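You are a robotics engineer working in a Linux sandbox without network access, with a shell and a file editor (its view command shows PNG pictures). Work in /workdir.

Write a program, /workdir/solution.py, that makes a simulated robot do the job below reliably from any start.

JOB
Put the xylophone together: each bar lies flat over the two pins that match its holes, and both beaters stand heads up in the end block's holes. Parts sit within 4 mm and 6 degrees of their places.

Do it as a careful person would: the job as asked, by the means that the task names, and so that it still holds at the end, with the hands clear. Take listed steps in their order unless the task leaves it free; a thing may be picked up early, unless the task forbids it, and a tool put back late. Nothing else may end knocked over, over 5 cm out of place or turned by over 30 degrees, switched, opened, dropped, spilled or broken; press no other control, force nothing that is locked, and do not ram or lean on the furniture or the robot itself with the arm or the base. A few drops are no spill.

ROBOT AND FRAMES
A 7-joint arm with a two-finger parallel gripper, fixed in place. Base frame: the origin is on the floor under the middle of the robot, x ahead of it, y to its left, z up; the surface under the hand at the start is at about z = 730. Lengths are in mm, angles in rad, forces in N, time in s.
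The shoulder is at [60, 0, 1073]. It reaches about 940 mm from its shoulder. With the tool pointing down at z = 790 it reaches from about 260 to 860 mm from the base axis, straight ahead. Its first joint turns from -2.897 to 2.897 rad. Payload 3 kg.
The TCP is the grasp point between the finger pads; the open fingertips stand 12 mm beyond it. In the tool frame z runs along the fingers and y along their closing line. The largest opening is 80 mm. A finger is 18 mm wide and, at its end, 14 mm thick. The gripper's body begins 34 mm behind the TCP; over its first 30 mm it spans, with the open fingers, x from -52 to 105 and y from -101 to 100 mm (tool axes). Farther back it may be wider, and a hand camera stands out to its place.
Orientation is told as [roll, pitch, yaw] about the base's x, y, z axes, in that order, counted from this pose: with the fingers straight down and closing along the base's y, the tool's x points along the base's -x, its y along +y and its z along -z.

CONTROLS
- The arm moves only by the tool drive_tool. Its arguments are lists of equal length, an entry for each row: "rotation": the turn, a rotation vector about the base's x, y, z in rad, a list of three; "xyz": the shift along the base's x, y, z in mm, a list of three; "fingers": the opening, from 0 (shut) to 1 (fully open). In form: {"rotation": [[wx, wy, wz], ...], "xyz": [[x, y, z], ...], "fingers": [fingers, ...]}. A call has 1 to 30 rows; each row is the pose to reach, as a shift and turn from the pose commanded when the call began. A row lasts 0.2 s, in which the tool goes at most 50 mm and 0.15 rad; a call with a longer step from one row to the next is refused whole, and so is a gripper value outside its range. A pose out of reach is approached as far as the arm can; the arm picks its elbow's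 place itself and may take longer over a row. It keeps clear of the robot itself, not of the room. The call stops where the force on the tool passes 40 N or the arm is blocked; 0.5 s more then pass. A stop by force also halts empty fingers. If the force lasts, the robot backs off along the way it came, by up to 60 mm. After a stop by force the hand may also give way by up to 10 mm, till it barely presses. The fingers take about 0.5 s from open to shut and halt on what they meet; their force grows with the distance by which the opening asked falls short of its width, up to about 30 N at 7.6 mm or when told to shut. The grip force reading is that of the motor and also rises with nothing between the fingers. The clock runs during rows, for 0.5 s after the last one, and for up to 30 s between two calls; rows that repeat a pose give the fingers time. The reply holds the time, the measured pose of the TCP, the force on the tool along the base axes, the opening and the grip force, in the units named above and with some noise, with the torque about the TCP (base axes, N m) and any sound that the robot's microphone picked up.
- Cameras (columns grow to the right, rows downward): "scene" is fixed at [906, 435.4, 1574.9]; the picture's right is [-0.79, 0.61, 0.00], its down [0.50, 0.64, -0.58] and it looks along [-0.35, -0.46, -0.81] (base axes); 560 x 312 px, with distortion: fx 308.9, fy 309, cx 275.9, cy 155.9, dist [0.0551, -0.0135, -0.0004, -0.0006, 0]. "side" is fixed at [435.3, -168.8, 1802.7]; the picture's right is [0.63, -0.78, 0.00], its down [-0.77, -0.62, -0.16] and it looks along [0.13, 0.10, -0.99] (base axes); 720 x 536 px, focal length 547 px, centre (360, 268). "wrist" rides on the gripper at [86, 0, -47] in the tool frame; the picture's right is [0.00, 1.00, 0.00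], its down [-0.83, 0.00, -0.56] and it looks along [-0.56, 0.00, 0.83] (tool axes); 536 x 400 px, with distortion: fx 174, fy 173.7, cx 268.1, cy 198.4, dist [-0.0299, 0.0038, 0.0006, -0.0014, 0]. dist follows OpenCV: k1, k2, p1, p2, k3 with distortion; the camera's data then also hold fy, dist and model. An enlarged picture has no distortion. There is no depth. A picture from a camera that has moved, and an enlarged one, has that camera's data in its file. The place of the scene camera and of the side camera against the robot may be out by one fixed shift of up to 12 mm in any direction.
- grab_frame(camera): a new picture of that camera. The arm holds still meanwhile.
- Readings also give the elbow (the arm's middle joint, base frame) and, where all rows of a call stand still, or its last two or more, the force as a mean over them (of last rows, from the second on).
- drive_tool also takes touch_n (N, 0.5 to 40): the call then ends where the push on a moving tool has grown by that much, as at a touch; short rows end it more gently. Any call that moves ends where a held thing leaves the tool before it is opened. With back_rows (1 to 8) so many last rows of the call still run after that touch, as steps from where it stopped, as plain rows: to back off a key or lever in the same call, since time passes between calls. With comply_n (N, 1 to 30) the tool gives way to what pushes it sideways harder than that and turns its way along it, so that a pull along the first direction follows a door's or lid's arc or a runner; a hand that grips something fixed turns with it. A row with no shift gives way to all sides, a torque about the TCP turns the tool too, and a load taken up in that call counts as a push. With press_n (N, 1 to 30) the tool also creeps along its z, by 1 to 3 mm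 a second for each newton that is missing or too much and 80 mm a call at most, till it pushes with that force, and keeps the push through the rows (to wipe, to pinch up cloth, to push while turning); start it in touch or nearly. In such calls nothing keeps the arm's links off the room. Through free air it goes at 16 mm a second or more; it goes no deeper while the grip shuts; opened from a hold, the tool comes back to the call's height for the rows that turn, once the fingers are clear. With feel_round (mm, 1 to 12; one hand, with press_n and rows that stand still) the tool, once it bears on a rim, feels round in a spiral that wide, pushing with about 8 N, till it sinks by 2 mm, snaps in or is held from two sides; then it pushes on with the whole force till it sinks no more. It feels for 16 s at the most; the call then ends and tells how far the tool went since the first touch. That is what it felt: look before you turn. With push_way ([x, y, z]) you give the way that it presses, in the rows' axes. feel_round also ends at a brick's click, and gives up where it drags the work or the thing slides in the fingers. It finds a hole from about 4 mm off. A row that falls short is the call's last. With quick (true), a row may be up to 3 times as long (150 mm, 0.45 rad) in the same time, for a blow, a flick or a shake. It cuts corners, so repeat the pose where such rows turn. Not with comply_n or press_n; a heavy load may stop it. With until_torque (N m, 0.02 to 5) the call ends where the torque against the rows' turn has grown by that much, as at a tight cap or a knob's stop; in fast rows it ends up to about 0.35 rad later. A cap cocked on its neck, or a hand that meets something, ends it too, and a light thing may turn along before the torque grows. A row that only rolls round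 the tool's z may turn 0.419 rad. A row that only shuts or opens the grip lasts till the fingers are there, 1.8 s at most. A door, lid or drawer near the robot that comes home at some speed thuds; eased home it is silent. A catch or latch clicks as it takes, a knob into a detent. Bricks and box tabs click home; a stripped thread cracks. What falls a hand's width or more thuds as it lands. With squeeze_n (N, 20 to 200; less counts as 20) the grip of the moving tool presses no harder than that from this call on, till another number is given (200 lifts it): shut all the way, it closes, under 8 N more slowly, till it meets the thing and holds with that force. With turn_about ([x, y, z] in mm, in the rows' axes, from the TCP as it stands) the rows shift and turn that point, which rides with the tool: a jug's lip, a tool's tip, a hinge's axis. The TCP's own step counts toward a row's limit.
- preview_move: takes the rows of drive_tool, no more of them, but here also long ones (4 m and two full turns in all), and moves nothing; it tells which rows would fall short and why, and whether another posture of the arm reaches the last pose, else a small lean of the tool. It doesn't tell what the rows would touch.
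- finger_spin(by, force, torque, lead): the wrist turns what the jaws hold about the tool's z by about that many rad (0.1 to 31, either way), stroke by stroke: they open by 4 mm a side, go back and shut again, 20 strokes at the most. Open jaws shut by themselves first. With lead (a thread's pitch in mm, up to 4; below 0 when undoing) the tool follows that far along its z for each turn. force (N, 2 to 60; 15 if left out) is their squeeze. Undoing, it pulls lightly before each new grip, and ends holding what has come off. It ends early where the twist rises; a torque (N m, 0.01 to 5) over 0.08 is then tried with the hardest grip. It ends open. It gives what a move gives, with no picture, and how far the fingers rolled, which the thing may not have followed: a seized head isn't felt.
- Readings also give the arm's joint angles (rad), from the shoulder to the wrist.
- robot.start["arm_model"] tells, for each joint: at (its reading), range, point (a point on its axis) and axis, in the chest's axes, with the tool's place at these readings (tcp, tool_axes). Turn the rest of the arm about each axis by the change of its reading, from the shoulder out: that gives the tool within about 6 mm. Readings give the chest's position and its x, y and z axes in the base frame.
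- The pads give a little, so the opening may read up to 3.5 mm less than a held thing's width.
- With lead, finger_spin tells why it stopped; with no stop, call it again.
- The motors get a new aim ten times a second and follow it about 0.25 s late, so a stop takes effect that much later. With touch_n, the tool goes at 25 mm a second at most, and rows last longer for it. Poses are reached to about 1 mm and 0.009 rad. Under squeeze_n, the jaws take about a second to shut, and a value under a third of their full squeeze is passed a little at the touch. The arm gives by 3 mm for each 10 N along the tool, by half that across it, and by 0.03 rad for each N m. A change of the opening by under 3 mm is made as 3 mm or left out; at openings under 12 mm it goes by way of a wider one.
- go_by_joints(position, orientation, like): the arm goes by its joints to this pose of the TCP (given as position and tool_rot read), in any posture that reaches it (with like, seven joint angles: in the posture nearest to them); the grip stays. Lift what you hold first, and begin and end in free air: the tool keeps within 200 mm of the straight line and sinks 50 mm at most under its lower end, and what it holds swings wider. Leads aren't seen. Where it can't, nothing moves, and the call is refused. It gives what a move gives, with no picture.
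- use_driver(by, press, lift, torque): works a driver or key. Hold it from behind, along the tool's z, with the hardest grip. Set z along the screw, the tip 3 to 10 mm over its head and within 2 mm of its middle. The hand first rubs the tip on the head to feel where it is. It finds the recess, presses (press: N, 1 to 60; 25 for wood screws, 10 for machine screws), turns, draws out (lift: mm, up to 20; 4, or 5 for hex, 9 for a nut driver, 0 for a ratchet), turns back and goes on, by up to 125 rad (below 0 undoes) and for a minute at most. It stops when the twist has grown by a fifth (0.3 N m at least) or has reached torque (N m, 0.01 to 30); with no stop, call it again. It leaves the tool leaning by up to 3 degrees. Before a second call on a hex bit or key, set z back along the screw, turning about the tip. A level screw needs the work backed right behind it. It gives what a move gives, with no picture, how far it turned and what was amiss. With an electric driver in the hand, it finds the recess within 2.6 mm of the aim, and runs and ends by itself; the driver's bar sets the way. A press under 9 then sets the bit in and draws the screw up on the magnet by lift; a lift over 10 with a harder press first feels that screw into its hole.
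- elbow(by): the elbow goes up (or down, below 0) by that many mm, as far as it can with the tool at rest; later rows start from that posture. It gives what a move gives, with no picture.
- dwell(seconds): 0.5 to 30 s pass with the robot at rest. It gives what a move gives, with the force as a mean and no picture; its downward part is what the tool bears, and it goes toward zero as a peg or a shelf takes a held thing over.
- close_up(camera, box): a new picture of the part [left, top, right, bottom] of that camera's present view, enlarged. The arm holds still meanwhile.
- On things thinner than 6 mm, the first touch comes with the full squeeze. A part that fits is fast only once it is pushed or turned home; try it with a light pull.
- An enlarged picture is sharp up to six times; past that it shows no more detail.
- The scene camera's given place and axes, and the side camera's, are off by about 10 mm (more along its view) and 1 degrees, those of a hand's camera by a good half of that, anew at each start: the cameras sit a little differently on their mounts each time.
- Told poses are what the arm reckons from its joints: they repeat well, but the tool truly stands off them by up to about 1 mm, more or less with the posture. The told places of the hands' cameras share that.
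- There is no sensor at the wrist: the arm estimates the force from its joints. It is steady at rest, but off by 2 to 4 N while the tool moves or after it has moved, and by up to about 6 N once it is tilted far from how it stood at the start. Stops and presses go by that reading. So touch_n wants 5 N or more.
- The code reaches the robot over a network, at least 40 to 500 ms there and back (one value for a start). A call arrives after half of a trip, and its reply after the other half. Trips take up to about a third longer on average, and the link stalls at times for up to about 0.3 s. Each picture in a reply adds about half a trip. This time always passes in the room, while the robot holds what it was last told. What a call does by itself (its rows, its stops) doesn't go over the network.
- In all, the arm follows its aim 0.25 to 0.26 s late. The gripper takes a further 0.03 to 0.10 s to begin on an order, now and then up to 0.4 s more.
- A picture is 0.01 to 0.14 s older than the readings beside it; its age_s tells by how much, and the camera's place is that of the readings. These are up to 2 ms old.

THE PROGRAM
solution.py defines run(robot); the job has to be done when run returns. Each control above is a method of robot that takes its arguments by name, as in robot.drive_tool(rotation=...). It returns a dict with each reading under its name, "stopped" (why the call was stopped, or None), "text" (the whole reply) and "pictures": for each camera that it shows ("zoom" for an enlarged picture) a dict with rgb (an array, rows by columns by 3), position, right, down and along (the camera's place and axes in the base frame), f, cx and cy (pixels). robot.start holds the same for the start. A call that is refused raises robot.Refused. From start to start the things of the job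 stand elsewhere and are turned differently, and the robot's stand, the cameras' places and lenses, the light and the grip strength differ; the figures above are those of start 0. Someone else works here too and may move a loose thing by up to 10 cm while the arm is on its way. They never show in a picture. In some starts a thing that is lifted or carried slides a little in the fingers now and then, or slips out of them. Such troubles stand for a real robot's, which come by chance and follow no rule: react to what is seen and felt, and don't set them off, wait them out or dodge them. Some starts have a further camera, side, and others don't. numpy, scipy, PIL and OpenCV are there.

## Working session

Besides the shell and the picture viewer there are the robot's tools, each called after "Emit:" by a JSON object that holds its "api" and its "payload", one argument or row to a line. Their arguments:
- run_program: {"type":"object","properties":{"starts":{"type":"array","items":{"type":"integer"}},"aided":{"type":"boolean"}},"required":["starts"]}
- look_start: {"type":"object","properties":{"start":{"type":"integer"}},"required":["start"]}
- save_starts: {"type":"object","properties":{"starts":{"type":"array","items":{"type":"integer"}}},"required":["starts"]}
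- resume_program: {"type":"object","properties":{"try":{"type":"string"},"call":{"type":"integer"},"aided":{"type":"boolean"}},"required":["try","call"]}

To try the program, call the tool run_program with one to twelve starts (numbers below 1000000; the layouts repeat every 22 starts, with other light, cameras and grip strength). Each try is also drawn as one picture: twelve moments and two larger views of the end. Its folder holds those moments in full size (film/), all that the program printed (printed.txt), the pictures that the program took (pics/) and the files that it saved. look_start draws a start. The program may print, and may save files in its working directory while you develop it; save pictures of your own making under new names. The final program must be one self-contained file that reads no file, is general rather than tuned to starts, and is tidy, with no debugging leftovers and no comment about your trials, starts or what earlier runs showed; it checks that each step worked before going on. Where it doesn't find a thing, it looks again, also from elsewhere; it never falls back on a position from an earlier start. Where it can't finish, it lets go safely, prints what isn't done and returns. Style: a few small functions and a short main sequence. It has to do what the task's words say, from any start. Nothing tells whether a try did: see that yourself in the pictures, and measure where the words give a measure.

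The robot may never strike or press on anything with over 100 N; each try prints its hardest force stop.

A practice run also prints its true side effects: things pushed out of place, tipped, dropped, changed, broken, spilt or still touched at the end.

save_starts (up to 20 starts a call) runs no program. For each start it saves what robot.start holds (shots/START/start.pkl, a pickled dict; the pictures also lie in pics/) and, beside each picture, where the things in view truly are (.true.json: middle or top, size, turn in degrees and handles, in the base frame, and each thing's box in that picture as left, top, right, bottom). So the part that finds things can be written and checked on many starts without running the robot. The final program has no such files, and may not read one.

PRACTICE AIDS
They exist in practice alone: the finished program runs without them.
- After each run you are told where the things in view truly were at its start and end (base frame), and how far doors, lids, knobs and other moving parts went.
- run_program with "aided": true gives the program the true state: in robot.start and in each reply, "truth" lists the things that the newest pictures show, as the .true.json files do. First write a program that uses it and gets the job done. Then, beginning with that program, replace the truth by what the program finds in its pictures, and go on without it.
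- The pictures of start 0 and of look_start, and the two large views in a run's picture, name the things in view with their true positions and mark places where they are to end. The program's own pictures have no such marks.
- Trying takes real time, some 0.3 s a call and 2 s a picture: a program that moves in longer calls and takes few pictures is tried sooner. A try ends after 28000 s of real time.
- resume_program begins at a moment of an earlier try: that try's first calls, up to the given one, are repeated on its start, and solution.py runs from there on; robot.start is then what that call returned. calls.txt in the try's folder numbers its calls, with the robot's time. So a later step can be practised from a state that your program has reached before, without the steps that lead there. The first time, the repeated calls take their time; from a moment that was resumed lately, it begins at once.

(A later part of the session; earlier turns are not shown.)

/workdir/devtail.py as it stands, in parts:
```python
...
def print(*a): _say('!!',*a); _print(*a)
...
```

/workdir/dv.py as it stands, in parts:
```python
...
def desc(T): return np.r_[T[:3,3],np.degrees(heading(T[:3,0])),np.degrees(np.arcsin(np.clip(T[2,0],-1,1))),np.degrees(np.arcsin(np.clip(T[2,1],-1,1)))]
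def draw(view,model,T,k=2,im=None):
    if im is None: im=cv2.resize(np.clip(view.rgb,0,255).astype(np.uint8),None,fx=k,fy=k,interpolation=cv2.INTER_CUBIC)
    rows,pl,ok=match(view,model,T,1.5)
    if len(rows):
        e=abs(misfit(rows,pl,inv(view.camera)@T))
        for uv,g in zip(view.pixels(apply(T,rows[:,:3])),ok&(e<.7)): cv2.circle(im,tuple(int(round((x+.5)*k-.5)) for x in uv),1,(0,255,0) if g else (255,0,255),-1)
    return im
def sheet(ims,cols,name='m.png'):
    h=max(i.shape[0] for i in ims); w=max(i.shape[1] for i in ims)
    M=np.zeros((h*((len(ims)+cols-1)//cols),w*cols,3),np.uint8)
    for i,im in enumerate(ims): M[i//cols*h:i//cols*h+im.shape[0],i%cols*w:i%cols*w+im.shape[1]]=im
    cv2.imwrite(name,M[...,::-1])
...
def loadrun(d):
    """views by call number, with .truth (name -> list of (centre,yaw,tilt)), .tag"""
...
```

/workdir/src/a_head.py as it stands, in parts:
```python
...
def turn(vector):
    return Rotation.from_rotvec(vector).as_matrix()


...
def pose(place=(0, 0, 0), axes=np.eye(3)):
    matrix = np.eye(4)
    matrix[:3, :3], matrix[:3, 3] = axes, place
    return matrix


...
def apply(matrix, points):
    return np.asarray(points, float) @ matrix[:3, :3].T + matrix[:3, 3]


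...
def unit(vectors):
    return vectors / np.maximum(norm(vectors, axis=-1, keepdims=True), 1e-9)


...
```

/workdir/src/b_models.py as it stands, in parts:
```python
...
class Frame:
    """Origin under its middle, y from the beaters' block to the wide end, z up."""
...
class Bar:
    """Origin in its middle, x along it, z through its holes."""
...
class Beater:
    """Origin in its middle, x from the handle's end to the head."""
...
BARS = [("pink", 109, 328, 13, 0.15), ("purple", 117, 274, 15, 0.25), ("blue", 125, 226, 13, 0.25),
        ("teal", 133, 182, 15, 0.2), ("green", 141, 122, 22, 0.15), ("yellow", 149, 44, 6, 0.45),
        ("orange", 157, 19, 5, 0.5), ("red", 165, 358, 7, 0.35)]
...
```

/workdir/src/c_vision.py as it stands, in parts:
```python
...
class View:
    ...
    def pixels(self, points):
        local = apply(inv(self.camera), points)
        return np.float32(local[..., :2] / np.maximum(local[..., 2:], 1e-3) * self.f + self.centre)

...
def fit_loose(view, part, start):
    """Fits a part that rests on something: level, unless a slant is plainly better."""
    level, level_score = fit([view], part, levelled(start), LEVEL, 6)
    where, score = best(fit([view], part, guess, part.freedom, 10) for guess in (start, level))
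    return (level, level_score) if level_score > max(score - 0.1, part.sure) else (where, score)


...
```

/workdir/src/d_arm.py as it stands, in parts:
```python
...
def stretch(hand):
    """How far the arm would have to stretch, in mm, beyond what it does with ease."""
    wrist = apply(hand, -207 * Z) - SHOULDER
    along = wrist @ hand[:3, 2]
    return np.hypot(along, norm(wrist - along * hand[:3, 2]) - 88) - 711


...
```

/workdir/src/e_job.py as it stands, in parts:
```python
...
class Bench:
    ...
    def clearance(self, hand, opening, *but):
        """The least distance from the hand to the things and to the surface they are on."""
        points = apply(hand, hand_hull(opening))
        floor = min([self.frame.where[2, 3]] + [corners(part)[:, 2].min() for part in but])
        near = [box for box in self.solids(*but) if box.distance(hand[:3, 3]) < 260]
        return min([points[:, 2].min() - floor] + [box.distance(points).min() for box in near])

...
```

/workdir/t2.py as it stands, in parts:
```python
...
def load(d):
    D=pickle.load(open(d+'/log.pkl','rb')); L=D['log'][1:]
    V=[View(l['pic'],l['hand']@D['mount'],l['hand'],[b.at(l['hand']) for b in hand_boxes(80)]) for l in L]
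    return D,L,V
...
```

```bash
cd /workdir; grep -n -E "orange|!!|beater" runs/012_start6/trace.txt | cut -c1-220 | head -80; cat dv.py rp.py
```

```text
3:       TRUE orange xylophone bar [733.0, 274.0, 755.0] -45.0 0
10:       TRUE xylophone beater [416.0, 776.0, 762.0] 45.0 90
11:       TRUE xylophone beater [818.0, 373.0, 762.0] -135.0 90
55:    loose orange bar 0.07 [165.3 868.0 757.8 104.8 78.9 1.6] from [161.0 888.7 737.6 109.9 0.0 0.0]
57:    loose orange bar 0.85 [180.7 822.9 812.5 -59.8 89.5 -0.4] from [159.6 892.2 752.5 110.0 0.0 0.0]
61:    loose beater 0.81 [414.1 775.6 762.3 135.0 0.0 0.0] from [415.0 775.3 761.1 135.1 0.0 0.0]
73:    loose beater 0.79 [817.4 372.6 762.3 -45.1 0.0 0.0] from [818.1 373.4 760.1 -45.1 0.0 0.0]
135:!! orange bar: there is no room to take it
138:!! orange bar: there is no room to take it
140:!! orange bar: there is no room to take it
142:!! orange bar: there is no room to take it
226:    loose beater 0.92 [818.6 372.7 761.5 -45.0 0.0 0.0] from [817.4 372.6 762.3 -45.1 0.0 0.0]
231:140 look stand_beater<fit_part<<module> 161
232:       TRUE xylophone beater [818.0, 374.0, 811.0] -135.0 90
233:    see_in_hand beater 0.96 [818.5 372.9 811.0 -44.8 -0.1 -20.3] moved [-0.1 0.2 -0.1 -0.2 0.5 0.0] hand -6.5 0.2 0.9 -0.2 0.5 0.0
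237:144 look line_up<stand_beater<fit_part 805
238:       TRUE xylophone beater [676.0, 401.0, 868.0] 79.0 0
239:145 look line_up<stand_beater<fit_part 161
240:    see_in_hand beater 0.96 [676.2 400.3 868.6 -16.7 89.9 -0.1] moved [0.0 -0.2 0.0 0.2 -0.1 0.0] hand -6.5 0.1 0.9 -0.1 0.4 -0.0
242:146 drive_tool move<stand_beater<fit_part 6 t 279.2 [666.3, 400.5, 868.8] [-1.0, 1.5, -1.8] w 6.7 q [-0.1, 1.3, 0.6, 1.2, 0.9, 1.4, 0.9]  
243:147 drive_tool feel_to<stand_beater<fit_part 20 t 283.9 [666.5, 400.7, 839.1] [-1.9, 2.6, -1.4] w 6.7 q [-0.1, 1.3, 0.6, 1.1, 0.9, 1.4, 0.9]  
244:148 drive_tool feel_to<stand_beater<fit_part 7 t 285.6 [666.7, 400.4, 837.0] [-1.8, 2.4, 0.1] w 6.7 q [-0.1, 1.3, 0.6, 1.1, 0.9, 1.4, 0.9] stopped in row 5: the force on the tool changed by as much as was asked; the 
245:149 drive_tool grip<let_go<stand_beater 3 t 287.1 [666.8, 400.4, 837.0] [-1.8, 2.4, -0.5] w 23.8 q [-0.1, 1.3, 0.6, 1.1, 0.9, 1.4, 0.9]  
246:150 drive_tool move<stand_beater<fit_part 7 t 289.1 [687.1, 354.9, 836.8] [-1.8, 0.8, -0.9] w 23.8 q [-0.1, 1.4, 0.6, 1.0, 0.9, 1.5, 0.9]  
248:       TRUE xylophone beater [664.0, 401.0, 830.0] 79.0 2
249:    sits_right beater 0.94 [663.1 402.5 830.9 -119.0 88.3 1.4] moved [1.4 -2.2 2.1 -1.4 -1.0 -0.0] 
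254:    loose beater 0.97 [415.3 776.3 761.7 134.9 0.0 0.0] from [414.1 775.6 762.3 135.0 0.0 0.0]
255:!! beater: there is no room to take it
258:!! beater: there is no room to take it
261:!! beater: there is no room to take it
263:!! beater: there is no room to take it
import sys,glob,json,pickle,time,numpy as np,cv2
exec(''.join(open(f).read() for f in sorted(glob.glob('/workdir/src/*.py'))))
np.set_printoptions(precision=2,suppress=True,linewidth=200)
def undist(p):
    p=dict(p)
    if 'dist' in p:
        K=np.array([[p['f'],0,p['cx']],[0,p['fy'],p['cy']],[0,0,1]]); K2=K.copy(); K2[1,1]=p['f']
        p['rgb']=cv2.undistort(p['rgb'],K,np.array(p['dist']),None,K2)
    return p
def desc(T): return np.r_[T[:3,3],np.degrees(heading(T[:3,0])),np.degrees(np.arcsin(np.clip(T[2,0],-1,1))),np.degrees(np.arcsin(np.clip(T[2,1],-1,1)))]
def draw(view,model,T,k=2,im=None):
    if im is None: im=cv2.resize(np.clip(view.rgb,0,255).astype(np.uint8),None,fx=k,fy=k,interpolation=cv2.INTER_CUBIC)
    rows,pl,ok=match(view,model,T,1.5)
    if len(rows):
        e=abs(misfit(rows,pl,inv(view.camera)@T))
        for uv,g in zip(view.pixels(apply(T,rows[:,:3])),ok&(e<.7)): cv2.circle(im,tuple(int(round((x+.5)*k-.5)) for x in uv),1,(0,255,0) if g else (255,0,255),-1)
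    return im
def sheet(ims,cols,name='m.png'):
    h=max(i.shape[0] for i in ims); w=max(i.shape[1] for i in ims)
    M=np.zeros((h*((len(ims)+cols-1)//cols),w*cols,3),np.uint8)
    for i,im in enumerate(ims): M[i//cols*h:i//cols*h+im.shape[0],i%cols*w:i%cols*w+im.shape[1]]=im
    cv2.imwrite(name,M[...,::-1])
FRAME=Frame(); BARL=[Bar(*b) for b in BARS]
import re
def loadrun(d):
    """views by call number, with .truth (name -> list of (centre,yaw,tilt)), .tag"""
    start,log=pickle.load(open(d+'/log.pkl','rb')); tr=open(d+'/trace.txt').read()
    mm=re.findall(r'MOUNT (\[.*?\]) (\[.*?\])',tr)
    H0=pose(start['position'],Rotation.from_euler('xyz',start['tool_rot']).as_matrix()@FINGERS_DOWN)
    m=pose(eval(mm[-1][0]),turn(eval(mm[-1][1]))) if mm else inv(H0)@camera_pose(start['pictures']['wrist'])
    ff=re.findall(r'FRAME (\S+) (\S+) (\S+) (\S+)',tr); F=None
    if ff: f=list(map(float,ff[-1])); F=pose(f[:3],turn(np.radians(f[3])*Z))
    tags=dict((int(a),b) for a,b in re.findall(r'^(\d+) look (\S+)',tr,re.M)); st=start; V={}
    class L(dict):
        def __missing__(s,n):
            st,r,k=V[n]; p=dict(r['pictures']['zoom']); p['rgb']=cv2.imdecode(p['rgb'],1)
            H=pose(st['position'],Rotation.from_euler('xyz',st['tool_rot']).as_matrix()@FINGERS_DOWN)
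            v=View(p,H@m,H,[b.at(H) for b in hand_boxes(st['gripper_width'])]) if k['camera']=='wrist' else View(p,camera_pose(p))
            v.truth=r.get('truth'); v.tag=tags.get(n); v.raw=p['rgb']; s[n]=v; return v
    for i,(n,k,r) in enumerate(log,1):
        if n=='close_up': V[i]=(st,r,k)
        elif 'position' in r: st=r
    return L(),tags,m,F
def trues(v,part):
    out=[]
    for t in v.truth or []:
        if t['name']==(part.name.replace(' bar',' xylophone bar') if isinstance(part,Bar) else 'xylophone beater'):
            out.append(pose(np.array(t['centre'])+[0,0,.3],turn(np.radians(t['yaw']+(0 if isinstance(part,Bar) else 90))*Z)))
    return out
"""replay a logged run with the code that ran (or src with 'new'); stops at call N and leaves the frames in F"""
import sys,pickle,cv2,numpy as np
class Stop(BaseException): pass
class Refused(Exception): pass
def unpack(r):
    r=dict(r)
    if 'pictures' in r: r['pictures']={c:dict(p,rgb=cv2.imdecode(p['rgb'],1)) for c,p in r['pictures'].items()}
    return r
class Replay:
    Refused=Refused
    def __init__(s,d,stop): s.start,s.log=pickle.load(open(d+'/log.pkl','rb')); s.i=0; s.stop=stop
    def __getattr__(s,n):
        def call(**k):
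            if s.i>=min(s.stop,len(s.log)) or s.log[s.i][0]!=n:
                f=sys._getframe(); s.frames={}
                while f: s.frames.setdefault(f.f_code.co_name,dict(f.f_locals)); f=f.f_back
                raise Stop
            s.i+=1; return unpack(s.log[s.i-1][2])
        return call
def replay(d,stop=10**9,new=False):
    g={'__name__':'sol'}; exec(open('/workdir/solution.py' if new else d+'/solution.py').read(),g); r=Replay(d,stop)
    try: g['run'](r)
    except Stop: pass
    return g,r
def getview(d,n,mount,g):
    """view of call number n (1-based)"""
    start,log=pickle.load(open(d+'/log.pkl','rb'))
    st=[start]+[l[2] for l in log[:n] if 'position' in l[2]]; st=st[-1]
    H=g['pose'](st['position'],g['Rotation'].from_euler('xyz',st['tool_rot']).as_matrix()@g['FINGERS_DOWN'])
    return g['View'](unpack(log[n-1][2])['pictures']['zoom'],H@mount,H,[b.at(H) for b in g['hand_boxes'](st['gripper_width'])])
```

```bash
cd /workdir; sed -n 1,76p runs/012_start6/trace.txt | cut -c1-200; sed -n 250,266p runs/012_start6/trace.txt | cut -c1-200; ls runs/012_start6 runs/012_start6/film
```

```text
1 look look_from_room<find_frame<<module> 677
       TRUE red xylophone bar [270.0, 645.0, 755.0] -45.0 0
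       TRUE orange xylophone bar [733.0, 274.0, 755.0] -45.0 0
       TRUE yellow xylophone bar [362.0, 737.0, 755.0] -45.0 0
       TRUE green xylophone bar [641.0, 182.0, 755.0] -45.0 0
       TRUE teal xylophone bar [779.0, 320.0, 755.0] -45.0 0
       TRUE blue xylophone bar [224.0, 599.0, 755.0] -45.0 0
       TRUE purple xylophone bar [687.0, 228.0, 755.0] -45.0 0
       TRUE pink xylophone bar [316.0, 691.0, 755.0] -45.0 0
       TRUE xylophone beater [416.0, 776.0, 762.0] 45.0 90
       TRUE xylophone beater [818.0, 373.0, 762.0] -135.0 90
2 drive_tool move<travel<overview 15 t 6.9 [533.6, 464.0, 1010.3] [0.2, -1.9, -0.8] w 80.1 q [0.5, 0.4, 0.3, 1.7, -0.1, 1.1, 0.1]  
3 look overview<find_frame<<module> 161
       TRUE xylophone frame [535.0, 493.0, 774.0] -45.0 0
       TRUE plywood board [521.0, 479.0, 746.0] -45.0 0
    spot frame 0.92 [537.5 496.2 744.6 45.1 0.2 -0.1]
4 drive_tool move<travel<calibrate 17 t 13.4 [566.0, 469.2, 887.8] [-1.5, -1.4, 0.0] w 80.1 q [0.3, 0.7, 0.5, 1.6, -0.4, 0.9, -1.4]  
5 look calibrate<<module><_run_code 200
       TRUE red t-shirt [945.0, 496.0, 761.0] None None
    spot frame 0.83 [531.6 494.4 745.3 45.2 -0.0 0.2]
6 drive_tool move<travel<calibrate 20 t 19.9 [653.6, 415.1, 891.3] [-0.7, 0.7, -0.6] w 80.1 q [0.2, 0.9, 0.4, 1.3, 0.2, 1.2, -0.4]  
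7 drive_tool move<travel<calibrate 1 t 20.8 [653.7, 415.1, 891.4] [-0.7, 0.6, -0.6] w 80.1 q [0.2, 0.9, 0.4, 1.3, 0.2, 1.2, -0.4]  
8 look calibrate<<module><_run_code 274
    spot frame 0.82 [538.3 494.3 745.0 45.1 0.2 -0.3]
9 drive_tool move<travel<calibrate 8 t 24.8 [621.5, 466.0, 869.8] [-0.9, -0.7, -0.8] w 80.1 q [0.6, 0.8, 0.2, 1.4, -0.2, 0.9, -0.0]  
10 look calibrate<<module><_run_code 195
    spot frame 0.90 [536.3 495.6 744.9 45.2 0.1 -0.2]
11 drive_tool move<travel<calibrate 7 t 28.7 [505.3, 462.6, 919.3] [0.1, 0.2, -0.2] w 80.1 q [0.6, 0.4, 0.1, 2.2, -0.2, 0.2, 0.2]  
12 look calibrate<<module><_run_code 194
    spot frame 0.93 [535.7 494.3 746.0 45.0 0.3 -0.4]
13 drive_tool move<travel<calibrate 9 t 33.0 [572.0, 528.8, 899.3] [0.8, -0.6, 0.4] w 80.1 q [0.7, 1.0, 0.2, 1.0, -0.2, 1.4, 0.1]  
14 look calibrate<<module><_run_code 208
    spot frame 0.95 [537.3 496.3 744.1 45.3 0.2 -0.3]
15 drive_tool move<travel<calibrate 6 t 36.6 [508.3, 578.0, 868.9] [-0.3, -2.0, 0.3] w 80.1 q [0.8, 0.8, 0.2, 1.4, -0.2, 1.0, 0.2]  
16 look calibrate<<module><_run_code 191
    spot frame 0.92 [537.3 495.8 745.1 45.2 0.3 -0.2]
17 drive_tool move<travel<calibrate 8 t 40.6 [457.0, 609.9, 893.2] [1.3, -1.0, -0.3] w 80.1 q [1.1, 0.9, 0.0, 1.2, -0.5, 1.3, 0.5]  
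18 look calibrate<<module><_run_code 272
    spot frame 0.81 [536.1 496.9 744.2 45.3 0.0 -0.2]
19 drive_tool move<travel<calibrate 20 t 47.1 [509.1, 523.3, 888.4] [-0.1, -1.3, 0.0] w 80.1 q [0.9, 0.6, -0.1, 1.6, 0.0, 0.9, 1.6]  
20 drive_tool move<travel<calibrate 1 t 47.9 [509.0, 523.3, 888.2] [-0.2, -1.3, 0.1] w 80.1 q [0.9, 0.6, -0.1, 1.6, 0.0, 0.9, 1.6]  
21 look calibrate<<module><_run_code 204
    spot frame 0.86 [538.2 490.9 745.6 45.1 -0.2 -0.3]
    MOUNT [88.35, -0.29, -43.44] [-0.46717, -0.4641, 1.52232]
    FRAME 535.0 492.6 741.1 45.0 0.0 0.0 [0.82, 0.83, 0.88, 0.93, 0.95, 0.91, 0.8, 0.82]
22 drive_tool move<travel<overview 17 t 54.2 [309.5, 677.2, 988.6] [-0.7, -1.0, 0.1] w 80.1 q [1.0, 0.6, 0.3, 1.4, -0.2, 1.2, 0.5]  
23 look overview<survey<<module> 161
24 look confirm<<genexpr><see_part 849
    loose pink bar 0.95 [315.5 691.0 754.0 134.9 0.0 0.0] from [315.5 690.3 754.1 135.0 0.0 0.0]
25 look confirm<<genexpr><see_part 558
    loose blue bar 0.74 [223.2 598.5 755.3 135.1 0.0 0.0] from [223.2 598.0 754.6 135.0 0.0 0.0]
26 look confirm<<genexpr><see_part 733
    loose yellow bar 1.00 [361.4 736.7 754.9 135.0 0.0 0.0] from [361.8 736.4 754.2 134.9 0.0 0.0]
27 look confirm<<genexpr><see_part 745
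    loose orange bar 0.07 [165.3 868.0 757.8 104.8 78.9 1.6] from [161.0 888.7 737.6 109.9 0.0 0.0]
28 look confirm<<genexpr><see_part 722
    loose orange bar 0.85 [180.7 822.9 812.5 -59.8 89.5 -0.4] from [159.6 892.2 752.5 110.0 0.0 0.0]
29 look confirm<<genexpr><see_part 517
    loose red bar 1.00 [269.3 644.4 755.6 135.0 0.0 0.0] from [269.3 643.8 755.7 135.0 0.0 0.0]
30 look confirm<<genexpr><see_part 758
    loose beater 0.81 [414.1 775.6 762.3 135.0 0.0 0.0] from [415.0 775.3 761.1 135.1 0.0 0.0]
31 drive_tool move<travel<overview 20 t 71.1 [719.8, 267.7, 988.9] [-1.1, -1.5, 0.1] w 80.1 q [0.3, 0.6, 0.1, 1.4, -0.1, 1.1, -0.4]  
32 look overview<survey<<module> 161
       TRUE folded blue t-shirt [1088.0, 329.0, 761.0] -45.0 0
       TRUE folded yellow t-shirt [1093.0, 327.0, 740.0] -46.0 0
33 look confirm<<genexpr><see_part 701
    loose purple bar 0.83 [686.2 227.8 754.7 135.0 0.0 0.0] from [686.3 227.3 754.7 135.3 0.0 0.0]
34 look confirm<<genexpr><see_part 803
    loose teal bar 0.97 [778.5 319.9 754.8 135.0 0.0 0.0] from [778.5 319.2 754.6 134.7 0.0 0.0]
35 look confirm<<genexpr><see_part 504
    loose green bar 0.99 [639.9 181.3 755.8 135.2 -0.8 4.9] from [640.2 181.2 755.6 135.1 0.0 0.0]
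36 look confirm<<genexpr><see_part 758
    loose beater 0.79 [817.4 372.6 762.3 -45.1 0.0 0.0] from [818.1 373.4 760.1 -45.1 0.0 0.0]
37 drive_tool move<travel<hover_over 20 t 81.6 [315.2, 691.4, 828.3] [0.1, -0.5, -0.5] w 43.1 q [0.9, 0.9, 0.4, 1.3, -0.4, 0.9, -0.9]  
38 drive_tool move<travel<hover_over 1 t 82.5 [316.2, 691.1, 827.8] [-0.1, -1.4, 0.1] w 43.1 q [0.9, 0.9, 0.4, 1.3, -0.4, 0.9, -0.9]  
39 look confirm<hover_over<pick_up 411
152 drive_tool move<travel<hover_over 20 t 294.8 [408.6, 777.3, 966.1] [-0.1, -1.2, -1.4] w 16.8 q [1.3, 1.0, -0.1, 1.0, -0.0, 0.8, 2.0]  
153 drive_tool move<travel<hover_over 5 t 297.2 [406.9, 779.3, 834.2] [-0.5, 0.0, -0.3] w 16.8 q [1.2, 1.2, -0.1, 0.9, -0.0, 0.7, 2.0]  
154 look confirm<hover_over<pick_up 287
       TRUE top right linen drawer [111.0, 1107.0, 776.0] None None
    loose beater 0.97 [415.3 776.3 761.7 134.9 0.0 0.0] from [414.1 775.6 762.3 135.0 0.0 0.0]
!! beater: there is no room to take it
155 drive_tool grip<recover<fit_part 3 t 298.8 [407.0, 779.2, 834.2] [-0.5, 0.1, -0.3] w 24.6 q [1.2, 1.2, -0.1, 0.9, -0.0, 0.7, 2.0]  
156 drive_tool recover<fit_part<<module> 5 t 300.5 [406.7, 779.1, 873.6] [-0.1, -2.1, -0.5] w 24.6 q [1.3, 1.1, -0.1, 1.0, -0.0, 0.7, 2.0]  
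!! beater: there is no room to take it
157 drive_tool grip<recover<fit_part 3 t 301.9 [406.8, 779.1, 873.6] [-0.3, -2.0, -0.3] w 32.8 q [1.3, 1.1, -0.1, 1.0, -0.0, 0.7, 2.0]  
158 drive_tool recover<fit_part<<module> 5 t 303.6 [407.0, 779.2, 913.6] [-0.1, -0.6, -0.8] w 32.8 q [1.3, 1.0, -0.1, 1.0, -0.0, 0.8, 2.0]  
!! beater: there is no room to take it
159 drive_tool grip<recover<fit_part 3 t 304.9 [407.1, 779.2, 913.6] [-0.1, -0.5, -0.7] w 40.6 q [1.3, 1.0, -0.1, 1.0, -0.0, 0.8, 2.0]  
!! beater: there is no room to take it
160 drive_tool grip<recover<fit_part 3 t 306.4 [407.1, 779.2, 913.7] [-0.1, -0.5, -0.6] w 48.7 q [1.3, 1.0, -0.1, 1.0, -0.0, 0.8, 2.0]  
161 drive_tool move<travel<overview 20 t 311.0 [514.8, 472.8, 1014.3] [-0.3, 0.3, -0.9] w 48.7 q [0.7, 0.4, 0.2, 1.7, -0.1, 1.1, 0.1]  
162 look overview<<module><_run_code 161
runs/012_start6:
calls.txt
film
film.png
log.pkl
pics
printed.txt
solution.py
trace.txt

runs/012_start6/film:
00_0s.png
01_20s.png
02_41s.png
03_71s.png
04_88s.png
05_107s.png
06_131s.png
07_156s.png
08_186s.png
09_233s.png
10_275s.png
11_311s.png
```

```bash
cd /workdir; cat > t12.py <<'E'
from dv import *
V,tags,m,F=loadrun('runs/012_start6')
print({k:v for k,v in tags.items() if k<45})
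E
python t12.py
```

```text
{1: 'look_from_room<find_frame<<module>', 3: 'overview<find_frame<<module>', 5: 'calibrate<<module><_run_code', 8: 'calibrate<<module><_run_code', 10: 'calibrate<<module><_run_code', 12: 'calibrate<<module><_run_code', 14: 'calibrate<<module><_run_code', 16: 'calibrate<<module><_run_code', 18: 'calibrate<<module><_run_code', 21: 'calibrate<<module><_run_code', 23: 'overview<survey<<module>', 24: 'confirm<<genexpr><see_part', 25: 'confirm<<genexpr><see_part', 26: 'confirm<<genexpr><see_part', 27: 'confirm<<genexpr><see_part', 28: 'confirm<<genexpr><see_part', 29: 'confirm<<genexpr><see_part', 30: 'confirm<<genexpr><see_part', 32: 'overview<survey<<module>', 33: 'confirm<<genexpr><see_part', 34: 'confirm<<genexpr><see_part', 35: 'confirm<<genexpr><see_part', 36: 'confirm<<genexpr><see_part', 39: 'confirm<hover_over<pick_up'}
```

```bash
cd /workdir; cat > t12.py <<'E'
from dv import *
V,tags,m,F=loadrun('runs/012_start6')
bar=BARL[6]
v=V[28]
T,s=fit_loose(v,bar,pose([159.6,892.2,752.5],turn(np.radians(110)*Z)))
print(desc(T),s)
sheet([draw(V[23],bar,T,1),draw(v,bar,T,1)],2)
E
python t12.py
```

```text
[182.31 817.88 823.61 -62.15  89.42  -0.53] 0.8571428571428571
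```

View /workdir/m.png

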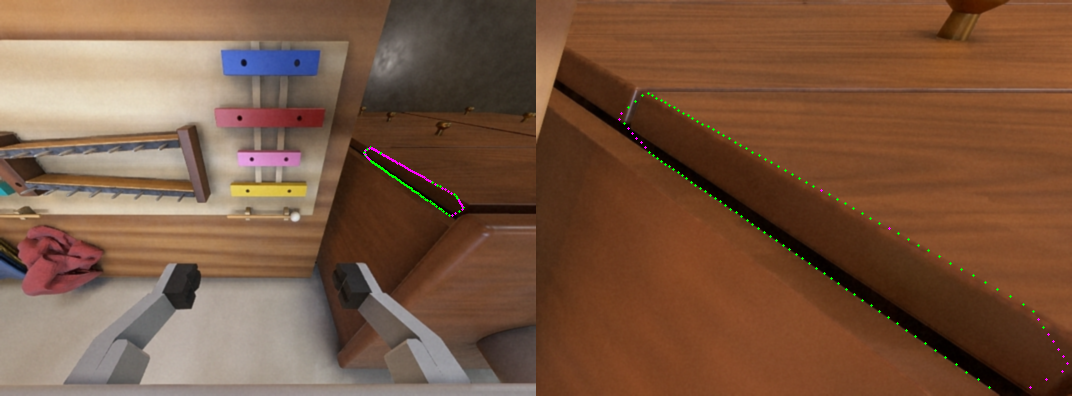

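```bash
cd /workdir; ls shots | tr '\n' ' '; cat > t13.py <<'E'
from dv import *
import types
seen=set()
for s in range(22):
    st=pickle.load(open(f'shots/{s}/start.pkl','rb'))
    F=None
    for f in glob.glob(f'shots/{s}/pics/*.true.json'):
        j=json.load(open(f)); j=j if isinstance(j,list) else j.get('things',j)
        for t in j:
            if t['name']=='xylophone frame': F=t
    print(s,st['chest position'],list(st['pictures']),F and (F.get('centre'),F.get('yaw')), st['position'])
E
python t13.py
```

```text
0 1 10 11 12 13 14 15 16 17 18 19 2 20 21 3 4 5 6 7 8 9 0 [-0.1, -0.1, 1073.1] ['scene', 'wrist', 'side'] ([677.0, -80.0, 774.0], -90.0) [503.7, -132.8, 1059.0]
1 [-0.0, 0.1, 1073.0] ['scene', 'wrist', 'side'] ([627.0, -30.0, 774.0], -90.0) [387.9, 139.6, 1060.8]
2 [-0.1, -0.0, 1073.0] ['scene', 'wrist', 'side'] ([677.0, 20.0, 774.0], -90.0) [513.7, 34.0, 1092.7]
3 [0.2, 0.0, 1073.2] ['scene', 'wrist', 'side'] ([677.0, -30.0, 774.0], -90.0) [417.1, 60.4, 1041.2]
4 [-0.1, 0.1, 1073.0] ['scene', 'wrist', 'side'] None [373.9, 308.9, 1078.6]
5 [0.1, 0.1, 1073.0] ['scene', 'wrist', 'side'] ([677.0, -130.0, 774.0], -90.0) [472.6, -75.5, 1039.3]
6 [-0.0, -0.1, 1073.1] ['scene', 'wrist', 'side'] None [481.3, 78.7, 1036.9]
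7 [0.0, 0.0, 1073.0] ['scene', 'wrist', 'side'] None [194.3, 433.7, 1062.4]
8 [0.1, 0.1, 1073.0] ['scene', 'wrist', 'side'] ([677.0, -130.0, 774.0], -90.0) [528.4, 51.5, 1023.1]
9 [0.1, -0.1, 1072.9] ['scene', 'wrist', 'side'] ([535.0, 493.0, 774.0], -45.0) [315.8, 442.1, 1100.8]
10 [-0.0, 0.0, 1072.9] ['scene', 'wrist', 'side'] ([677.0, 20.0, 774.0], -90.0) [459.6, 156.2, 997.8]
11 [-0.1, 0.0, 1072.9] ['scene', 'wrist', 'side'] None [424.0, 236.6, 1025.8]
12 [-0.0, -0.1, 1073.0] ['scene', 'wrist', 'side'] ([677.0, 20.0, 774.0], -90.0) [385.7, 69.7, 1079.8]
13 [-0.0, -0.0, 1072.9] ['scene', 'wrist', 'side'] ([677.0, -30.0, 774.0], -90.0) [472.5, -18.1, 995.9]
14 [0.2, 0.2, 1072.9] ['scene', 'wrist', 'side'] ([627.0, -80.0, 774.0], -90.0) [364.4, -258.5, 995.3]
15 [-0.0, -0.0, 1073.0] ['scene', 'wrist', 'side'] ([627.0, -80.0, 774.0], -90.0) [385.7, -294.1, 1050.2]
16 [-0.1, 0.1, 1073.0] ['scene', 'wrist', 'side'] None [384.9, 295.3, 1005.6]
17 [-0.2, 0.3, 1073.0] ['scene', 'wrist', 'side'] ([677.0, -30.0, 774.0], -90.0) [486.5, -45.6, 1048.1]
18 [-0.2, -0.0, 1073.1] ['scene', 'wrist', 'side'] None [331.5, 375.3, 1083.3]
19 [0.2, -0.2, 1073.0] ['scene', 'wrist', 'side'] ([627.0, 20.0, 774.0], -90.0) [480.8, 65.5, 1052.5]
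20 [-0.2, -0.1, 1072.9] ['scene', 'wrist', 'side'] ([677.0, -30.0, 774.0], -90.0) [479.9, 76.4, 1031.5]
21 [-0.1, 0.0, 1073.1] ['scene', 'wrist', 'side'] ([627.0, -180.0, 774.0], -90.0) [385.4, -294.5, 1022.5]
```

```bash
cd /workdir; cat > t13.py <<'E'
from dv import *
for s in (4,11,16,18,21):
    D={}
    for f in glob.glob(f'shots/{s}/pics/*.true.json'):
        j=json.load(open(f)); j=j if isinstance(j,list) else j.get('things',j)
        for t in j: D[(t['name'],tuple(t.get('centre') or t.get('top') or []))]=t
    print(s,[ (k) for k in D if 'beater' in k[0] or 'board' in k[0] or 'pink' in k[0]])
for k,t in D.items(): print(k,t.get('size'))
E
python t13.py; ls runs/012_start0/film
```

```text
4 [('pink xylophone bar', (662.0, 215.0, 755.0)), ('xylophone beater', (793.0, 205.0, 762.0)), ('xylophone beater', (793.0, -365.0, 762.0))]
11 [('pink xylophone bar', (662.0, 215.0, 755.0)), ('xylophone beater', (793.0, 205.0, 762.0)), ('xylophone beater', (793.0, -365.0, 762.0))]
16 [('pink xylophone bar', (662.0, 215.0, 755.0)), ('xylophone beater', (793.0, 205.0, 762.0)), ('xylophone beater', (793.0, -365.0, 762.0))]
18 [('pink xylophone bar', (662.0, 315.0, 755.0)), ('xylophone beater', (793.0, 305.0, 762.0)), ('xylophone beater', (793.0, -265.0, 762.0))]
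21 [('pink xylophone bar', (612.0, 115.0, 755.0)), ('xylophone beater', (743.0, 105.0, 762.0)), ('xylophone beater', (743.0, -465.0, 762.0)), ('plywood board', (607.0, -180.0, 746.0))]
('red xylophone bar', (547.0, 115.0, 755.0)) [165.0, 25.0, 13.0]
('orange xylophone bar', (612.0, -475.0, 755.0)) [157.0, 25.0, 13.0]
('yellow xylophone bar', (677.0, 115.0, 755.0)) [149.0, 25.0, 13.0]
('green xylophone bar', (482.0, -475.0, 755.0)) [141.0, 25.0, 13.0]
('teal xylophone bar', (677.0, -475.0, 755.0)) [133.0, 25.0, 13.0]
('blue xylophone bar', (482.0, 115.0, 755.0)) [125.0, 25.0, 13.0]
('purple xylophone bar', (547.0, -475.0, 755.0)) [117.0, 25.0, 13.0]
('pink xylophone bar', (612.0, 115.0, 755.0)) [109.0, 25.0, 13.0]
('xylophone beater', (743.0, 105.0, 762.0)) [22.0, 21.0, 159.0]
('xylophone beater', (743.0, -465.0, 762.0)) [22.0, 21.0, 159.0]
('xylophone frame', (627.0, -180.0, 774.0)) [348.0, 135.0, 64.0]
('plywood board', (607.0, -180.0, 746.0)) [800.0, 300.0, 33.0]
00_0s.png
01_19s.png
02_46s.png
03_76s.png
04_93s.png
05_113s.png
06_141s.png
07_166s.png
08_200s.png
09_251s.png
10_298s.png
11_343s.png
```

View /workdir/runs/012_start6/film.png

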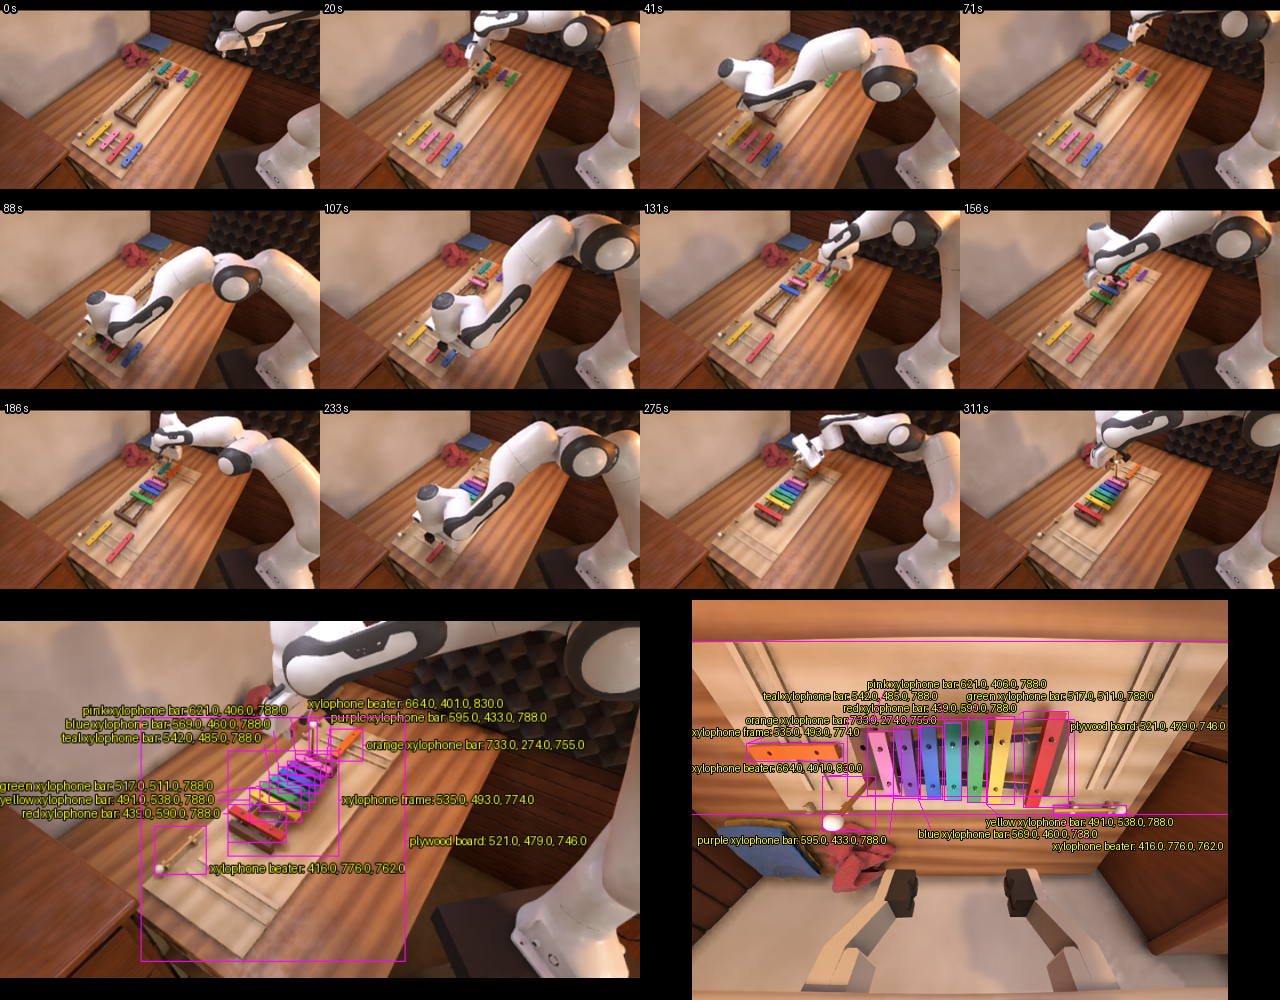

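```bash
cd /workdir; cat > t14.py <<'E'
from dv import *
class B(Bench):
    def __init__(s,F):
        s.frame=Frame(); s.frame.where=F; s.bars=[Bar(*r) for r in BARS]; s.beaters=[Beater(),Beater()]; s.held=s.hold=None
F=pose([535,493,742],turn(np.radians(45)*Z))
b=B(F)
for bar,y in zip(b.bars,Frame.SLOTS): bar.where=F@pose([0,y,46.5])
be=b.beaters[0]; be.where=F@pose([116,285,20],turn(np.pi/2*Z))
along=be.where[:3,0]; across=unit(np.cross(along,Z))
for reach in (70,78,86):
  for roll in (0.32,.36,.4,.44,.48,.52):
    out=[]
    for short in (1,4,7):
      for sg in (1,-1):
        axes=np.c_[along,across,np.cross(along,across)]@turn(sg*roll*X)
        H=pose(apply(be.where,be.TIP)+reach*along-short*axes[:,2],axes)
        if stretch(H)<30: out.append((short,round(stretch(H),1),round(b.clearance(H,17.0,be),1)))
    print(reach,roll,out)
E
python t14.py; python - <<'E'
import cv2
im=cv2.imread('/workdir/runs/012_start0/pics/'+sorted(__import__('os').listdir('/workdir/runs/012_start0/pics'))[-1]) 
print(sorted(__import__('os').listdir('/workdir/runs/012_start0/pics'))[-5:])
E
grep -n "beater" runs/012_start0/trace.txt | cut -c1-160 | head -40
```

```text
70 0.32 [(1, np.float64(7.9), np.float64(2.5)), (4, np.float64(6.5), np.float64(5.3)), (7, np.float64(5.1), np.float64(8.2))]
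70 0.36 [(1, np.float64(2.9), np.float64(1.8)), (4, np.float64(1.4), np.float64(4.6)), (7, np.float64(-0.1), np.float64(7.4))]
70 0.4 [(1, np.float64(-1.8), np.float64(1.1)), (4, np.float64(-3.5), np.float64(3.9)), (7, np.float64(-5.1), np.float64(6.6))]
70 0.44 [(1, np.float64(-6.2), np.float64(0.5)), (4, np.float64(-7.9), np.float64(3.2)), (7, np.float64(-9.7), np.float64(5.9))]
70 0.48 [(1, np.float64(-10.2), np.float64(-0.6)), (4, np.float64(-12.1), np.float64(2.1)), (7, np.float64(-13.9), np.float64(4.8))]
70 0.52 [(1, np.float64(-13.8), np.float64(-4.9)), (4, np.float64(-15.8), np.float64(-2.3)), (7, np.float64(-17.8), np.float64(0.3))]
78 0.32 [(1, np.float64(10.8), np.float64(2.5)), (4, np.float64(9.4), np.float64(5.3)), (7, np.float64(8.0), np.float64(8.2))]
78 0.36 [(1, np.float64(5.8), np.float64(1.8)), (4, np.float64(4.2), np.float64(4.6)), (7, np.float64(2.7), np.float64(7.4))]
78 0.4 [(1, np.float64(1.1), np.float64(1.1)), (4, np.float64(-0.6), np.float64(3.9)), (7, np.float64(-2.2), np.float64(6.6))]
78 0.44 [(1, np.float64(-3.3), np.float64(0.5)), (4, np.float64(-5.1), np.float64(3.2)), (7, np.float64(-6.8), np.float64(5.9))]
78 0.48 [(1, np.float64(-7.3), np.float64(-0.6)), (4, np.float64(-9.2), np.float64(2.1)), (7, np.float64(-11.0), np.float64(4.8))]
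78 0.52 [(1, np.float64(-11.0), np.float64(-4.9)), (4, np.float64(-12.9), np.float64(-2.3)), (7, np.float64(-14.9), np.float64(0.3))]
86 0.32 [(1, np.float64(13.7), np.float64(2.5)), (4, np.float64(12.3), np.float64(5.3)), (7, np.float64(10.9), np.float64(8.2))]
86 0.36 [(1, np.float64(8.7), np.float64(1.8)), (4, np.float64(7.2), np.float64(4.6)), (7, np.float64(5.7), np.float64(7.4))]
86 0.4 [(1, np.float64(4.0), np.float64(1.1)), (4, np.float64(2.4), np.float64(3.9)), (7, np.float64(0.7), np.float64(6.6))]
86 0.44 [(1, np.float64(-0.4), np.float64(0.5)), (4, np.float64(-2.1), np.float64(3.2)), (7, np.float64(-3.8), np.float64(5.9))]
86 0.48 [(1, np.float64(-4.4), np.float64(-0.6)), (4, np.float64(-6.2), np.float64(2.1)), (7, np.float64(-8.1), np.float64(4.8))]
86 0.52 [(1, np.float64(-8.0), np.float64(-4.9)), (4, np.float64(-10.0), np.float64(-2.3)), (7, np.float64(-11.9), np.float64(0.3))]
['206_zoom.png', '213_zoom.json', '213_zoom.png', '216_zoom.json', '216_zoom.png']
10:       TRUE xylophone beater [793.0, 205.0, 762.0] 0.0 90
11:       TRUE xylophone beater [793.0, -365.0, 762.0] 180.0 90
61:    loose beater 0.81 [792.8 205.6 764.5 89.8 0.0 0.0] from [806.9 209.0 748.1 89.7 0.0 0.0]
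75:    loose beater 0.32 [801.3 -502.5 761.2 95.2 0.5 -0.0] from [818.7 -508.3 737.2 92.1 0.0 0.0]
77:    loose beater 0.81 [793.2 -364.9 764.3 -90.2 0.0 0.0] from [798.3 -364.6 760.1 -90.2 0.0 0.0]
242:    loose beater 0.88 [793.4 -364.8 763.8 -90.2 0.0 0.0] from [793.2 -364.9 764.3 -90.2 0.0 0.0]
247:150 look stand_beater<fit_part<<module> 161
248:       TRUE xylophone beater [793.0, -365.0, 812.0] 180.0 90
249:    see_in_hand beater 0.68 [793.3 -364.6 813.8 -90.1 0.0 -11.5] moved [-0.3 -0.0 0.0 -0.1 0.0 0.0] hand -6.7 -0.0 1.0 -0.1 0.0 0.0
253:154 look line_up<stand_beater<fit_part 812
254:       TRUE xylophone beater [712.0, -244.0, 869.0] 42.0 0
255:155 look line_up<stand_beater<fit_part 161
256:    see_in_hand beater 0.93 [712.2 -244.3 870.0 -127.0 89.9 0.0] moved [0.2 -0.0 -0.2 0.2 -0.1 0.0] hand -6.4 -0.0 0.8 0.0 -0.1 0.0
258:156 drive_tool move<stand_beater<fit_part 6 t 291.5 [705.0, -238.1, 869.9] [0.9, -0.5, 0.1] w 6.7 q [-0.7, 1.1, 0.1, 1.2, 1.3, 1.8, 0.8]  
259:157 drive_tool feel_to<stand_beater<fit_part 20 t 296.1 [704.5, -238.0, 840.8] [-1.5, -1.9, -0.7] w 6.7 q [-0.7, 1.2, 0.1, 1.1, 1.3, 1.8, 0.8]  
260:158 drive_tool feel_to<stand_beater<fit_part 7 t 298.0 [705.3, -237.5, 837.7] [0.8, -2.2, 0.5] w 6.7 q [-0.7, 1.2, 0.1, 1.1, 1.3, 1.8, 0.8] stopped in row 6
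261:159 drive_tool grip<let_go<stand_beater 3 t 299.4 [704.6, -238.4, 837.7] [0.6, -0.5, -0.7] w 23.8 q [-0.7, 1.2, 0.1, 1.1, 1.3, 1.8, 0.8]  
262:160 drive_tool move<stand_beater<fit_part 6 t 301.2 [687.0, -284.5, 837.3] [0.0, -1.2, -1.0] w 23.8 q [-0.8, 1.3, 0.1, 1.0, 1.2, 1.8, 0.8]  
264:       TRUE xylophone beater [707.0, -235.0, 830.0] 43.0 2
265:    sits_right beater 0.89 [707.2 -233.7 831.4 1.2 88.6 -1.3] moved [0.6 1.0 4.4 1.3 0.5 -0.0] 
270:    loose beater 0.94 [793.1 205.5 763.5 89.9 0.0 0.0] from [792.8 205.6 764.5 89.8 0.0 0.0]
275:169 look stand_beater<fit_part<<module> 161
276:       TRUE xylophone beater [793.0, 205.0, 812.0] 2.0 90
277:    see_in_hand beater 0.96 [793.1 205.5 813.9 89.8 -0.4 -0.2] moved [-0.0 -0.1 -0.3 0.1 0.2 -0.0] hand -6.4 -0.1 0.7 0.1 0.2 -0.0
280:172 look line_up<stand_beater<fit_part 812
281:       TRUE xylophone beater [652.0, -246.0, 868.0] -118.0 0
282:173 look line_up<stand_beater<fit_part 161
283:    see_in_hand beater 0.98 [652.0 -247.3 869.3 -41.7 89.8 -0.2] moved [0.2 -0.0 -0.3 -0.0 -0.1 -0.0] hand -6.2 -0.1 0.4 0.1 0.1 -0.0
285:174 drive_tool move<stand_beater<fit_part 6 t 324.1 [648.4, -238.4, 870.0] [0.9, -0.1, -1.4] w 6.7 q [-0.8, 0.8, 0.1, 1.8, 1.5, 1.5, 0.6]  
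286:175 drive_tool feel_to<stand_beater<fit_part 20 t 328.7 [648.9, -238.5, 840.8] [-0.1, 0.0, -1.8] w 6.7 q [-0.8, 0.9, 0.1, 1.7, 1.5, 1.5, 0.5]  
287:176 drive_tool feel_to<stand_beater<fit_part 7 t 330.5 [648.6, -238.1, 837.3] [0.2, -1.9, -1.6] w 6.7 q [-0.8, 0.9, 0.1, 1.7, 1.5, 1.5, 0.5] stopped in row 
288:177 drive_tool grip<let_go<stand_beater 3 t 331.7 [648.6, -238.1, 837.3] [0.4, -1.9, -2.1] w 23.8 q [-0.8, 0.9, 0.1, 1.7, 1.5, 1.5, 0.5]  
289:178 drive_tool move<stand_beater<fit_part 6 t 333.6 [616.3, -275.9, 837.0] [-1.5, -0.4, -1.8] w 23.8 q [-0.9, 0.9, 0.1, 1.7, 1.4, 1.6, 0.5]  
291:       TRUE xylophone beater [649.0, -237.0, 830.0] -118.0 0
292:    sits_right beater 0.72 [647.3 -238.3 831.3 18.1 89.3 -0.4] moved [0.5 -0.8 -1.3 0.4 0.6 -0.0] 
```

```bash
cd /workdir; cat > t12.py <<'E'
from dv import *
V,tags,m,F=loadrun('runs/012_start6')
be=Beater(); T=pose([415.3,776.3,761.7],turn(np.radians(134.9)*Z))
ims=[]
for n in (154,30):
    v=V[n]; im=cv2.resize(v.raw,None,fx=1.5,fy=1.5,interpolation=cv2.INTER_CUBIC)
    for r in range(0,160,20):
        uv=(v.pixels(apply(T,[be.TIP+r*X]))[0]+.5)*1.5-.5
        cv2.circle(im,tuple(int(x) for x in uv),2,(0,0,255),-1); cv2.putText(im,str(r),(int(uv[0])+8,int(uv[1])),0,.4,(0,0,255))
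    ims.append(im)
sheet(ims,2)
E
python t12.py
```

```text
(no output)
```

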